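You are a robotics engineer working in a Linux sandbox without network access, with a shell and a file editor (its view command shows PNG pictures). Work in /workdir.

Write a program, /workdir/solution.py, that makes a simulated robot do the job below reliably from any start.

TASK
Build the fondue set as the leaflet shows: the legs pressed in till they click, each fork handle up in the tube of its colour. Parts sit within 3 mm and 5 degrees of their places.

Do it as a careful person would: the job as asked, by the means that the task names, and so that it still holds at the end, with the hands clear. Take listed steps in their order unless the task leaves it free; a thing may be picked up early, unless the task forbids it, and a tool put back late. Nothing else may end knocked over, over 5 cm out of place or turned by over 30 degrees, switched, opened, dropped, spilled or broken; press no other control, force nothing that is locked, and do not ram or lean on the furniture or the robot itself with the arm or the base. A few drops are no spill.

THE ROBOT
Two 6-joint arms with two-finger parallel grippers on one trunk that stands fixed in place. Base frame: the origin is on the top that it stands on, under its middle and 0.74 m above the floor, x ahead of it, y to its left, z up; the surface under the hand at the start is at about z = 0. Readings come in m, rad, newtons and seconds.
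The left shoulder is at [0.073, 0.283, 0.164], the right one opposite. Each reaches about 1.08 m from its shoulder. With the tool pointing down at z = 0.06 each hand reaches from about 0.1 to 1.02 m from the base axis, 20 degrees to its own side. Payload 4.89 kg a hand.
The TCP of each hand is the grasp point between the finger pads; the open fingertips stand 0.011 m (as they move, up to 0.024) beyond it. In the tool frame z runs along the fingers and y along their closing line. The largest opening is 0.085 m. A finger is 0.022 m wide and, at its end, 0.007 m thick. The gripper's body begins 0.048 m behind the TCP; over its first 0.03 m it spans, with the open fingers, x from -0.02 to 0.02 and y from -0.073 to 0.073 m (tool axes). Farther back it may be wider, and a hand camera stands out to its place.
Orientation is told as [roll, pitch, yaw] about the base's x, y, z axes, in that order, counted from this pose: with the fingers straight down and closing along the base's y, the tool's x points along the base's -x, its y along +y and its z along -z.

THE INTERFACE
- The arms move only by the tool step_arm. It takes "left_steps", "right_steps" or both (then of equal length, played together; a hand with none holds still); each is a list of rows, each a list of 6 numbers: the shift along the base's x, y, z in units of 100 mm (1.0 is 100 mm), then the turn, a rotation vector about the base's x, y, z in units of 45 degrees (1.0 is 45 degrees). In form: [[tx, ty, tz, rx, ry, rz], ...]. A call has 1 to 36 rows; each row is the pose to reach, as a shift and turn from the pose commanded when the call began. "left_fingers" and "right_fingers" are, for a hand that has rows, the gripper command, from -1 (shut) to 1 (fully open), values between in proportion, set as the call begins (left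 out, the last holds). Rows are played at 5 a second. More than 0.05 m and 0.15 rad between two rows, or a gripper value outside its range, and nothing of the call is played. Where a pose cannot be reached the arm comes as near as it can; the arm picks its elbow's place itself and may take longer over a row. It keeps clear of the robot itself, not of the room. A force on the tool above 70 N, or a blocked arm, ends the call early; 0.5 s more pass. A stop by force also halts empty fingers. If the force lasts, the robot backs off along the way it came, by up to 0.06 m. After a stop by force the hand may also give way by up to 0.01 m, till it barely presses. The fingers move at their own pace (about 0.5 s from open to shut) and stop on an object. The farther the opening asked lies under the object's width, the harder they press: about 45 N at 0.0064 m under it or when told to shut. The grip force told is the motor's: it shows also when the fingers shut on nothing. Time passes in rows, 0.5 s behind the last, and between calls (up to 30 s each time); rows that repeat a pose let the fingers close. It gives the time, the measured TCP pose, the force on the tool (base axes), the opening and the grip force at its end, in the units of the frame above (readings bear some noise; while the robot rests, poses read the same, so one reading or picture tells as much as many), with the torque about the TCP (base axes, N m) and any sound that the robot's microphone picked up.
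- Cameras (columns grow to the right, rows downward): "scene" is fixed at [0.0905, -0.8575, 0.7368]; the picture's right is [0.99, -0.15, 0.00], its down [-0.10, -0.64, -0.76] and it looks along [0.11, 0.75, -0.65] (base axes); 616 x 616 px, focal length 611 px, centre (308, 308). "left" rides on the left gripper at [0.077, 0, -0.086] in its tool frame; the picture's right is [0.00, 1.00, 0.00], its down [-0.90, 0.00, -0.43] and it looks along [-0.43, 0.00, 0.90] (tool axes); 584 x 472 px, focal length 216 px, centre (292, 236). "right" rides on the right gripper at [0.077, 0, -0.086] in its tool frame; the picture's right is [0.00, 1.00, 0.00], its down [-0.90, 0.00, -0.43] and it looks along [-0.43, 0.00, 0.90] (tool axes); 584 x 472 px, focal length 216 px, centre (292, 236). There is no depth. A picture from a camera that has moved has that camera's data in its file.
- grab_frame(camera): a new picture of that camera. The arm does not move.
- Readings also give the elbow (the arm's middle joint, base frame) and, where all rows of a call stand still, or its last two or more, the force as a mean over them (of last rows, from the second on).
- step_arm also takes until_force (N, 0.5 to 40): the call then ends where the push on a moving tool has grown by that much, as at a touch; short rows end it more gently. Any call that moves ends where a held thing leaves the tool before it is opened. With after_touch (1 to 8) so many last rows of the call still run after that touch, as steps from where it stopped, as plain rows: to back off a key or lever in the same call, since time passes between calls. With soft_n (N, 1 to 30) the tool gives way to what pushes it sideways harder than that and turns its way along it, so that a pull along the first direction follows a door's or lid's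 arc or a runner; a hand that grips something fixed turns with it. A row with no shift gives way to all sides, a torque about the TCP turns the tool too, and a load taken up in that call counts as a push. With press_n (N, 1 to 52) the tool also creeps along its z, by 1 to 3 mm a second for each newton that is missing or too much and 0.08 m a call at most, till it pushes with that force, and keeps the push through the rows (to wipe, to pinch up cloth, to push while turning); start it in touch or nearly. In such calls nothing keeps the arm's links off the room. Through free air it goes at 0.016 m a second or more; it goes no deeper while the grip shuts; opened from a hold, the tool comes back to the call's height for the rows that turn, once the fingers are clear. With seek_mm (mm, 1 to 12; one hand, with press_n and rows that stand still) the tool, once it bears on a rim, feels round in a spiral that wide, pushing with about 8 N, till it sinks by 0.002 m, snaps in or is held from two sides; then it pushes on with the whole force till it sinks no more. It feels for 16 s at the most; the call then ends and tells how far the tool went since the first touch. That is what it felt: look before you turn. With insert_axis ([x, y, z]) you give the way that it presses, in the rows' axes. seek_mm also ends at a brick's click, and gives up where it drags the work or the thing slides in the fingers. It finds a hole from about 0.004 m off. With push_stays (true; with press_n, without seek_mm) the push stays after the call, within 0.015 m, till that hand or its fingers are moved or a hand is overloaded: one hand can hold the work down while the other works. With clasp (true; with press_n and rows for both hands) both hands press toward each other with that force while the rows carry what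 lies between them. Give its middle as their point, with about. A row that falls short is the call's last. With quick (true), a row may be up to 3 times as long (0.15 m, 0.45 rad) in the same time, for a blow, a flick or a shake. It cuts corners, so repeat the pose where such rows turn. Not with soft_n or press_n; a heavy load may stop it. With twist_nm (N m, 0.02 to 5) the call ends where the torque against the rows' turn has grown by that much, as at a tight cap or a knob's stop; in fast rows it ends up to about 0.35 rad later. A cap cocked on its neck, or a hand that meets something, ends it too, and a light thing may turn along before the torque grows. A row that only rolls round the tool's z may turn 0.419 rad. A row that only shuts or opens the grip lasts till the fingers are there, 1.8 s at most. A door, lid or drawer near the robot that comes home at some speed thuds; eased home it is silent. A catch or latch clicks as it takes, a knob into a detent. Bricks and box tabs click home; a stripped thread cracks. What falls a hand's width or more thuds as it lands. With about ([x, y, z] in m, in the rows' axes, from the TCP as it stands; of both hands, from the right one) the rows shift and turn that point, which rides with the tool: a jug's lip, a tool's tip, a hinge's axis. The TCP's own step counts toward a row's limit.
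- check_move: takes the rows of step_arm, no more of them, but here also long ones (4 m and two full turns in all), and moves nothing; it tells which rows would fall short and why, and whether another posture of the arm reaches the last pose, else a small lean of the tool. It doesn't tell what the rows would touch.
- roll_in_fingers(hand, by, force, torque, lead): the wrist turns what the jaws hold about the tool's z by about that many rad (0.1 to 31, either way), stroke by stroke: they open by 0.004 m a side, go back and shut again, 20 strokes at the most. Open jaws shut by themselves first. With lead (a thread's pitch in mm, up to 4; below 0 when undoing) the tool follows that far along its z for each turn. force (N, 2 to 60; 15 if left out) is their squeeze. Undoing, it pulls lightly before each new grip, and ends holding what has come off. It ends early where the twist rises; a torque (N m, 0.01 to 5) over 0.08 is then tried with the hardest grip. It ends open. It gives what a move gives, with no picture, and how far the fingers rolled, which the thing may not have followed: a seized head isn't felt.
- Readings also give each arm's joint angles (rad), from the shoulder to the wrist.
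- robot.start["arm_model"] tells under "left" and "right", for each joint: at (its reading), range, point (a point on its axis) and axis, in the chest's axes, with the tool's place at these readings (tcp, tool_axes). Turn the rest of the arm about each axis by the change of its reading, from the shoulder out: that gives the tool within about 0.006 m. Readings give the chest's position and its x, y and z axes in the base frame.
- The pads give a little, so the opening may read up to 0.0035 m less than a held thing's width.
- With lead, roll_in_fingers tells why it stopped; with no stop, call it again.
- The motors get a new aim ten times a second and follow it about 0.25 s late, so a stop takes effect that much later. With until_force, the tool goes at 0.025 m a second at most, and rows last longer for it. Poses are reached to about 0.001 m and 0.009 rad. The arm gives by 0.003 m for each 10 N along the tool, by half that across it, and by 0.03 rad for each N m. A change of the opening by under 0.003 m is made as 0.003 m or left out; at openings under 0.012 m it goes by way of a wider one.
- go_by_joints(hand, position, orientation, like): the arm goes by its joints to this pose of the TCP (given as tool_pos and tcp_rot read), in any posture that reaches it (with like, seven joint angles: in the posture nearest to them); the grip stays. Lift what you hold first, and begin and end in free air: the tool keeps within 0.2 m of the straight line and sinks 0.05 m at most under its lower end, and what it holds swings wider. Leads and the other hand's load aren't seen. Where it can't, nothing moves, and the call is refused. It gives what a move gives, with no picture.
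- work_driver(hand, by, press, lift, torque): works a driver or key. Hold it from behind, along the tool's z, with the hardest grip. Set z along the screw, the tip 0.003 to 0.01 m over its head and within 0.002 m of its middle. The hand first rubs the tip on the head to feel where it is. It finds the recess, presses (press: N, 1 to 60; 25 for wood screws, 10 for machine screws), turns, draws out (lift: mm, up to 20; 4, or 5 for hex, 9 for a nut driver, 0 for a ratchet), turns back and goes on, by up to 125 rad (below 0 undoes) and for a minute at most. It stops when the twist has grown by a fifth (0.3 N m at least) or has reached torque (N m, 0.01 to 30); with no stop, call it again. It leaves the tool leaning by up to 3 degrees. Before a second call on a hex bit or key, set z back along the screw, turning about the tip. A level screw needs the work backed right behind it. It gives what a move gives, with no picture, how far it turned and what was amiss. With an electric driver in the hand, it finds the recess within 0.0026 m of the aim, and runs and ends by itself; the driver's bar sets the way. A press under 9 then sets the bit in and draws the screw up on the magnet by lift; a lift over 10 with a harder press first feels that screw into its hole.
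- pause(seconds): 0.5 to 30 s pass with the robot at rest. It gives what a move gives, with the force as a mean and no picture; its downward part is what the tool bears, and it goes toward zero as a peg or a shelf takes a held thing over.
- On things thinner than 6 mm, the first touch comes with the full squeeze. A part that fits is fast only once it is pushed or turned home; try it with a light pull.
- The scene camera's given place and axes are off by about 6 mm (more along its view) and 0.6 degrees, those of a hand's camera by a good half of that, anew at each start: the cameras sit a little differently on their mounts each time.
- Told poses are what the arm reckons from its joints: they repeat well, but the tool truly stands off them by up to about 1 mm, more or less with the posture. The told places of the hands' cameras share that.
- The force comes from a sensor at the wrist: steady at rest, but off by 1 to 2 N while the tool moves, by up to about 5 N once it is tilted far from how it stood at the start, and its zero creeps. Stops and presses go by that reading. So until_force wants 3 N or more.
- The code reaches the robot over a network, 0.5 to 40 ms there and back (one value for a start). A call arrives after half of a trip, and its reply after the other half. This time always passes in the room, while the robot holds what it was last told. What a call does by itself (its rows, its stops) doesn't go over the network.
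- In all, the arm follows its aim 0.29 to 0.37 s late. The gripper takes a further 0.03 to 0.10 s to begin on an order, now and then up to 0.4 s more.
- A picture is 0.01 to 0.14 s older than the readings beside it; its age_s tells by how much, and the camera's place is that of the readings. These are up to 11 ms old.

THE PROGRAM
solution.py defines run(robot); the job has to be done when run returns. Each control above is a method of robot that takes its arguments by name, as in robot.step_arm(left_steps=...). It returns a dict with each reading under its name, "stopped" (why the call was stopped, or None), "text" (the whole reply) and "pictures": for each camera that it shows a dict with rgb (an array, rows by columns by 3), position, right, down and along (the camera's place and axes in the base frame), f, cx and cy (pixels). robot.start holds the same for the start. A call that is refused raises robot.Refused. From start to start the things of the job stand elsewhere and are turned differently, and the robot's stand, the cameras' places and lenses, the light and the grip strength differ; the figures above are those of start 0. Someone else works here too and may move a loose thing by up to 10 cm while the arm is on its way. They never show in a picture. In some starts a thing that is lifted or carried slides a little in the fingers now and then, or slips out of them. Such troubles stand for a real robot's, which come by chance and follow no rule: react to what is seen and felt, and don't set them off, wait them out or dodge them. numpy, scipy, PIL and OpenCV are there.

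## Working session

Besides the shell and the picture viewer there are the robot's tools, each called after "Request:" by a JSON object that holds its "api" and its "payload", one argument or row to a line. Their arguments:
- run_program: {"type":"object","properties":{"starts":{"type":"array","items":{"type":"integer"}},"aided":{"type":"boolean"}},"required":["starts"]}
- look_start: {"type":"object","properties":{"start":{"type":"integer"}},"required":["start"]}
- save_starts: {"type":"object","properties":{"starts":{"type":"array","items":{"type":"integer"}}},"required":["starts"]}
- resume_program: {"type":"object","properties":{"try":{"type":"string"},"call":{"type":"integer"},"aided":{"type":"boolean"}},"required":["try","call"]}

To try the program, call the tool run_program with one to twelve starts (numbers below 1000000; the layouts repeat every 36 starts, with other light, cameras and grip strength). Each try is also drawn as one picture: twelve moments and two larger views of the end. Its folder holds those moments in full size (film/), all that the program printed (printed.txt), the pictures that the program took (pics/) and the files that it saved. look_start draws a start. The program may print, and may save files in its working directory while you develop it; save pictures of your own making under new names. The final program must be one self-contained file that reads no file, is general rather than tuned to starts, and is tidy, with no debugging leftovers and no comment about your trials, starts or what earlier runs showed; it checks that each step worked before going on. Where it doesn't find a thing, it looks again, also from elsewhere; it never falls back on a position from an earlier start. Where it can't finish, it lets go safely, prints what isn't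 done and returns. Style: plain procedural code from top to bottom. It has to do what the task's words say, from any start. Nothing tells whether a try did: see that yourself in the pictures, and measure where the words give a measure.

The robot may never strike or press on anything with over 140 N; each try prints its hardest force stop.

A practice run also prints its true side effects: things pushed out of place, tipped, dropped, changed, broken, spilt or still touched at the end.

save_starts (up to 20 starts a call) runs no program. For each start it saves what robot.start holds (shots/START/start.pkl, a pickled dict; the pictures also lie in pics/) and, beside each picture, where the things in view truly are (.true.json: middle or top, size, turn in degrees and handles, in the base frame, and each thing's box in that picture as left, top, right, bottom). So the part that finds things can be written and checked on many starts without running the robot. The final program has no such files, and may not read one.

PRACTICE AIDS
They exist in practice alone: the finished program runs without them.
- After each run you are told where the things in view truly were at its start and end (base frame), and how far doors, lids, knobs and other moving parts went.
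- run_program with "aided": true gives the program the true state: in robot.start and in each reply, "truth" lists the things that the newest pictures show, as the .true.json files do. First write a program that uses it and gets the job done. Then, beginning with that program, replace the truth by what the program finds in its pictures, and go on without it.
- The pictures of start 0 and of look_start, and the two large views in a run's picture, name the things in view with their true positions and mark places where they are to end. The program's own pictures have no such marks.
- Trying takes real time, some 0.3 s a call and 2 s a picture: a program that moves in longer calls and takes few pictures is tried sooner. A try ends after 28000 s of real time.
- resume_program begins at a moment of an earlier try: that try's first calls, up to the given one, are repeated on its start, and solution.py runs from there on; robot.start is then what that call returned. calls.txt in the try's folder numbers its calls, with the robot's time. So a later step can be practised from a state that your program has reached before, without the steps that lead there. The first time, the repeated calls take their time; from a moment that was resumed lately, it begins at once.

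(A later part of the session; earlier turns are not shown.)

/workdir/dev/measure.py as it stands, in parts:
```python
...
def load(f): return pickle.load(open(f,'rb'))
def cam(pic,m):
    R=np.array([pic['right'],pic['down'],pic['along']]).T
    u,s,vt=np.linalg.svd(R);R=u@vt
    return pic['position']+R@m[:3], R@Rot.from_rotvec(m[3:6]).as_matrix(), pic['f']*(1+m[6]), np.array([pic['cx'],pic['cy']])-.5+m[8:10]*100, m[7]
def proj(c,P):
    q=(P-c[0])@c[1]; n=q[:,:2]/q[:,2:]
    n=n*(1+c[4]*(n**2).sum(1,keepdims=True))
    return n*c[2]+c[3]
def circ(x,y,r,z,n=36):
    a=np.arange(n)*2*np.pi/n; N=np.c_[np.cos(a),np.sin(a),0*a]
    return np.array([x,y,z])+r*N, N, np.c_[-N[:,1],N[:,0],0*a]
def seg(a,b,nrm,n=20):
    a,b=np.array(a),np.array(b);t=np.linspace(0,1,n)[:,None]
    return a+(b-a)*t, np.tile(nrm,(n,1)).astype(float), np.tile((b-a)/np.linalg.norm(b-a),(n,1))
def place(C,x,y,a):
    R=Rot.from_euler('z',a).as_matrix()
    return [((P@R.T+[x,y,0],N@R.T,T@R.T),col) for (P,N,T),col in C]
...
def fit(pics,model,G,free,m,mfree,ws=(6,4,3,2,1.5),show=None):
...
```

View /tmp/f.jpg

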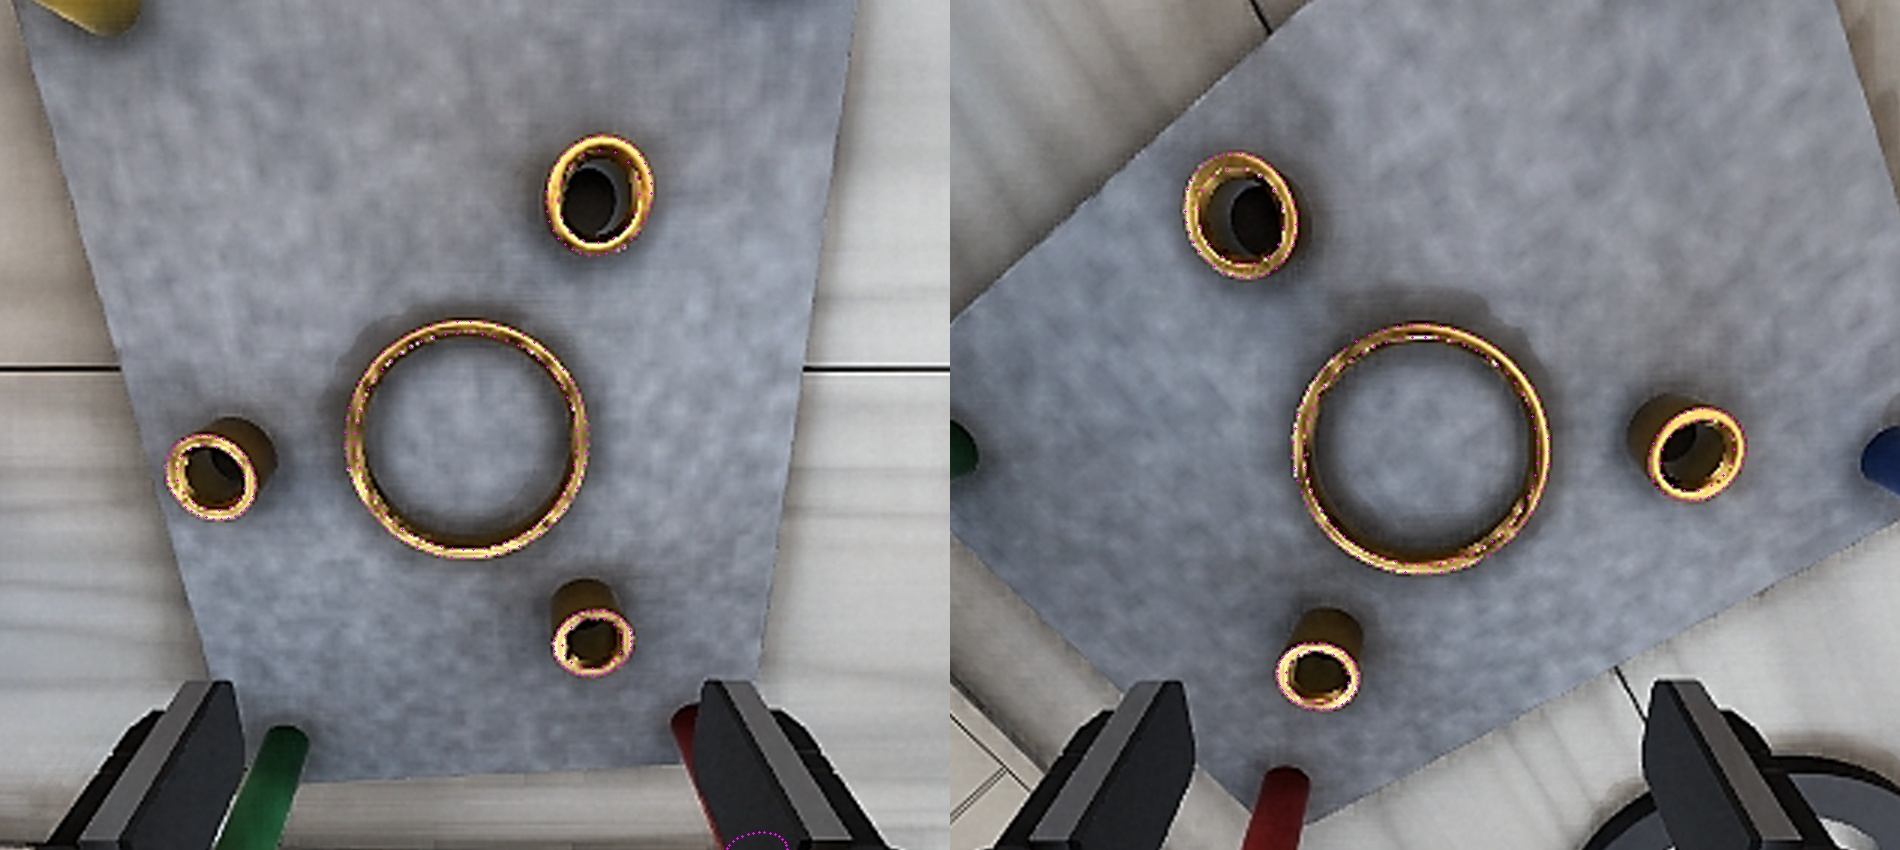

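```bash
cd /workdir
cat > /tmp/b.py <<'E'
import sys; sys.path.insert(0,'dev')
from measure import *
np.set_printoptions(suppress=True)
G,m=load('/tmp/Gm.pkl')
P=lambda *n:[load(f'runs/003_start18/{k}.pkl')['pic'] for k in n]
def bd(g):
    a,b,z=g['hx'],g['hy'],g['z'];c=(-1.5,0,1.3)
    return place([(seg((-.11,s*b,z),(.11,s*b,z),(0,s,0)),c) for s in(1,-1)]+[(seg((s*a,-.075,z),(s*a,.075,z),(s,0,0)),c) for s in(1,-1)],G['x'],G['y'],G['a'])
fit(P(*[f'b{k}' for k in range(11)]),bd,dict(hx=.125,hy=.0925,z=.015),['hx','hy','z'],m,[],ws=(3,2,1.5))
print('cup');f=lambda g:[(circ(g['x'],g['y'],g['r'],g['z']),L),(circ(g['x'],g['y'],g['ri'],g['z']),D)]
g=dict(x=.217,y=-.182,r=.028,ri=.025,z=.024);fit(P('cup0','cup1','cup2','tin0','b4','caquelon1'),f,g,list(g),m,[],ws=(2,2,1.5))
print('tin');f=lambda g:[(circ(g['x'],g['y'],g['r'],g['z']),(1,0,0))]
g=dict(x=.217,y=-.293,r=.02,z=.032);fit(P('cup0','crown0','tin0','caquelon1'),f,g,list(g),m,[],ws=(3,2,1.5))
print('crown');f=lambda g:[(circ(g['x'],g['y'],g['r'],g['z']),(.6,.4,-1)),(circ(g['x'],g['y'],g['ri'],g['z']),D)]+[(circ(g['x']+g['R']*np.cos(g['a']+k*np.pi/4),g['y']+g['R']*np.sin(g['a']+k*np.pi/4),g['rh'],g['z'],10),D) for k in range(8)]
g=dict(x=.251,y=-.415,r=.028,ri=.008,z=.017,R=.018,rh=.003,a=np.radians(-24));fit(P('crown1','crown0','tin0','caquelon0'),f,g,list(g),m,[],ws=(3,2,1.5))
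print('pot')
def f(g):
    o=(1,-.5,-.5)
    C=[(circ(0,0,g['ri'],g['z'],60),(-.5,.6,.4))]
    for s in(1,-1):
        C+=[(seg((s*g['hx'],-.012,g['hz']),(s*g['hx'],.012,g['hz']),(s,0,0),8),o)]+[(seg((s*.074,t*g['hy'],g['hz']),(s*.085,t*g['hy'],g['hz']),(0,t,0),6),o) for t in(1,-1)]
    return place(C,g['x'],g['y'],g['a'])
g=dict(x=.382,y=-.261,a=np.radians(-103),ri=.063,z=.07,hx=.088,hy=.017,hz=.06);fit(P('caquelon1','caquelon2','caquelon0','surveyR'),f,g,list(g),m,[],ws=(4,3,2,1.5))
p=P('potside')[0]
im=cv2.resize(p['rgb'][:,:,::-1],None,fx=5,fy=5,interpolation=cv2.INTER_CUBIC); im=(255*(im/255)**.6).astype(np.uint8)
for r,z in((.05,0),(.055,.005),(.066,.01),(.067,.07)):
    for q in proj(cam(p,m),circ(.382,-.261,r,z,90)[0]): cv2.circle(im,tuple(int(x) for x in np.round((q+.5)*5-.5)),1,(0,255,0),-1)
A=im[1000:1550,1000:1750]
# left camera of start 0
P=lambda *n:[load(f'runs/002_start0/{k}.pkl')['pic'] for k in n]
def ring(g):
    C=[(circ(0,0,g['r'],g['z'],60),D),(circ(0,0,g['ri'],g['z'],60),L)]+[(circ(g['R']*np.cos(a),g['R']*np.sin(a),g['rh'],g['z'],12),(-1,-1,-1)) for a in np.radians([90,210,330])]
    return place(C,g['x'],g['y'],g['a'])
print('ring');g=dict(x=.443,y=.233,a=-np.pi/2,r=.076,ri=.055,z=.01,R=.066,rh=.004);fit(P('ring'),ring,g,['x','y','a','r','ri','R','rh'],np.zeros(10),[],ws=(6,4,3,2,1.5))
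im=P('forks')[0]['rgb'][:,:,::-1]
B=cv2.resize(im[10:120,460:584],None,fx=5,fy=5,interpolation=cv2.INTER_CUBIC)
C=cv2.resize(P('ring')[0]['rgb'][130:240,330:420,::-1],None,fx=5,fy=5,interpolation=cv2.INTER_CUBIC)
cv2.imwrite('/tmp/f.jpg',np.hstack([A,B,C]))
E
python3 /tmp/b.py | sed 's/ m \[.*//'
```

```text
n 654 mad 0.235 {'hx': 125.4, 'hy': 92.93, 'z': 14.08}
cup
n 401 mad 0.375 {'x': 217.95, 'y': -182.25, 'r': 28.03, 'ri': 25.24, 'z': 22.75}
tin
n 144 mad 0.233 {'x': 217.44, 'y': -293.43, 'r': 19.07, 'z': 32.01}
crown
n 521 mad 0.163 {'x': 251.75, 'y': -414.88, 'r': 27.2, 'ri': 7.82, 'z': 16.66, 'R': 17.03, 'rh': 2.75, 'a': -407.94}
pot
n 389 mad 0.203 {'x': 381.6, 'y': -260.72, 'a': -1790.79, 'ri': 63.02, 'z': 69.04, 'hx': 87.57, 'hy': 17.58, 'hz': 59.86}
ring
n 134 mad 0.168 {'x': 443.01, 'y': 233.49, 'a': -1577.96, 'r': 76.77, 'ri': 52.84, 'R': 66.98, 'rh': 4.12}
```

View /tmp/f.jpg

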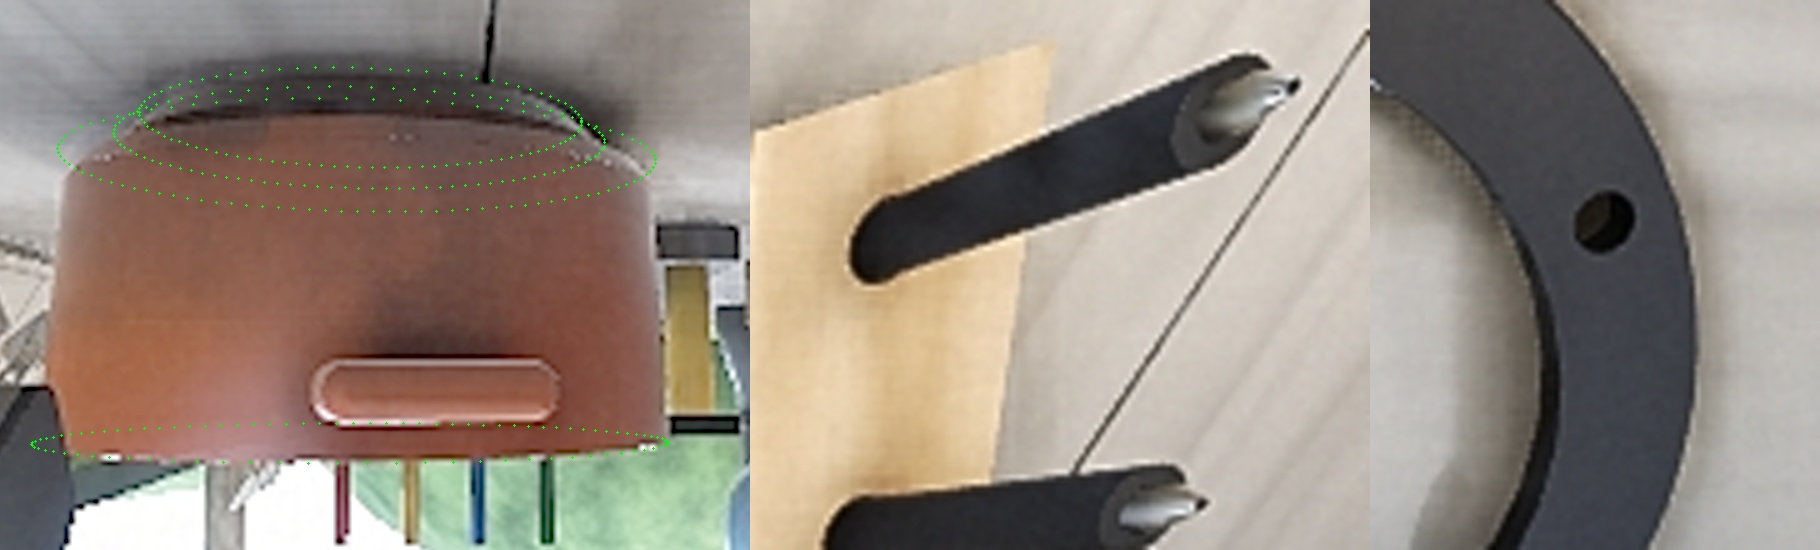

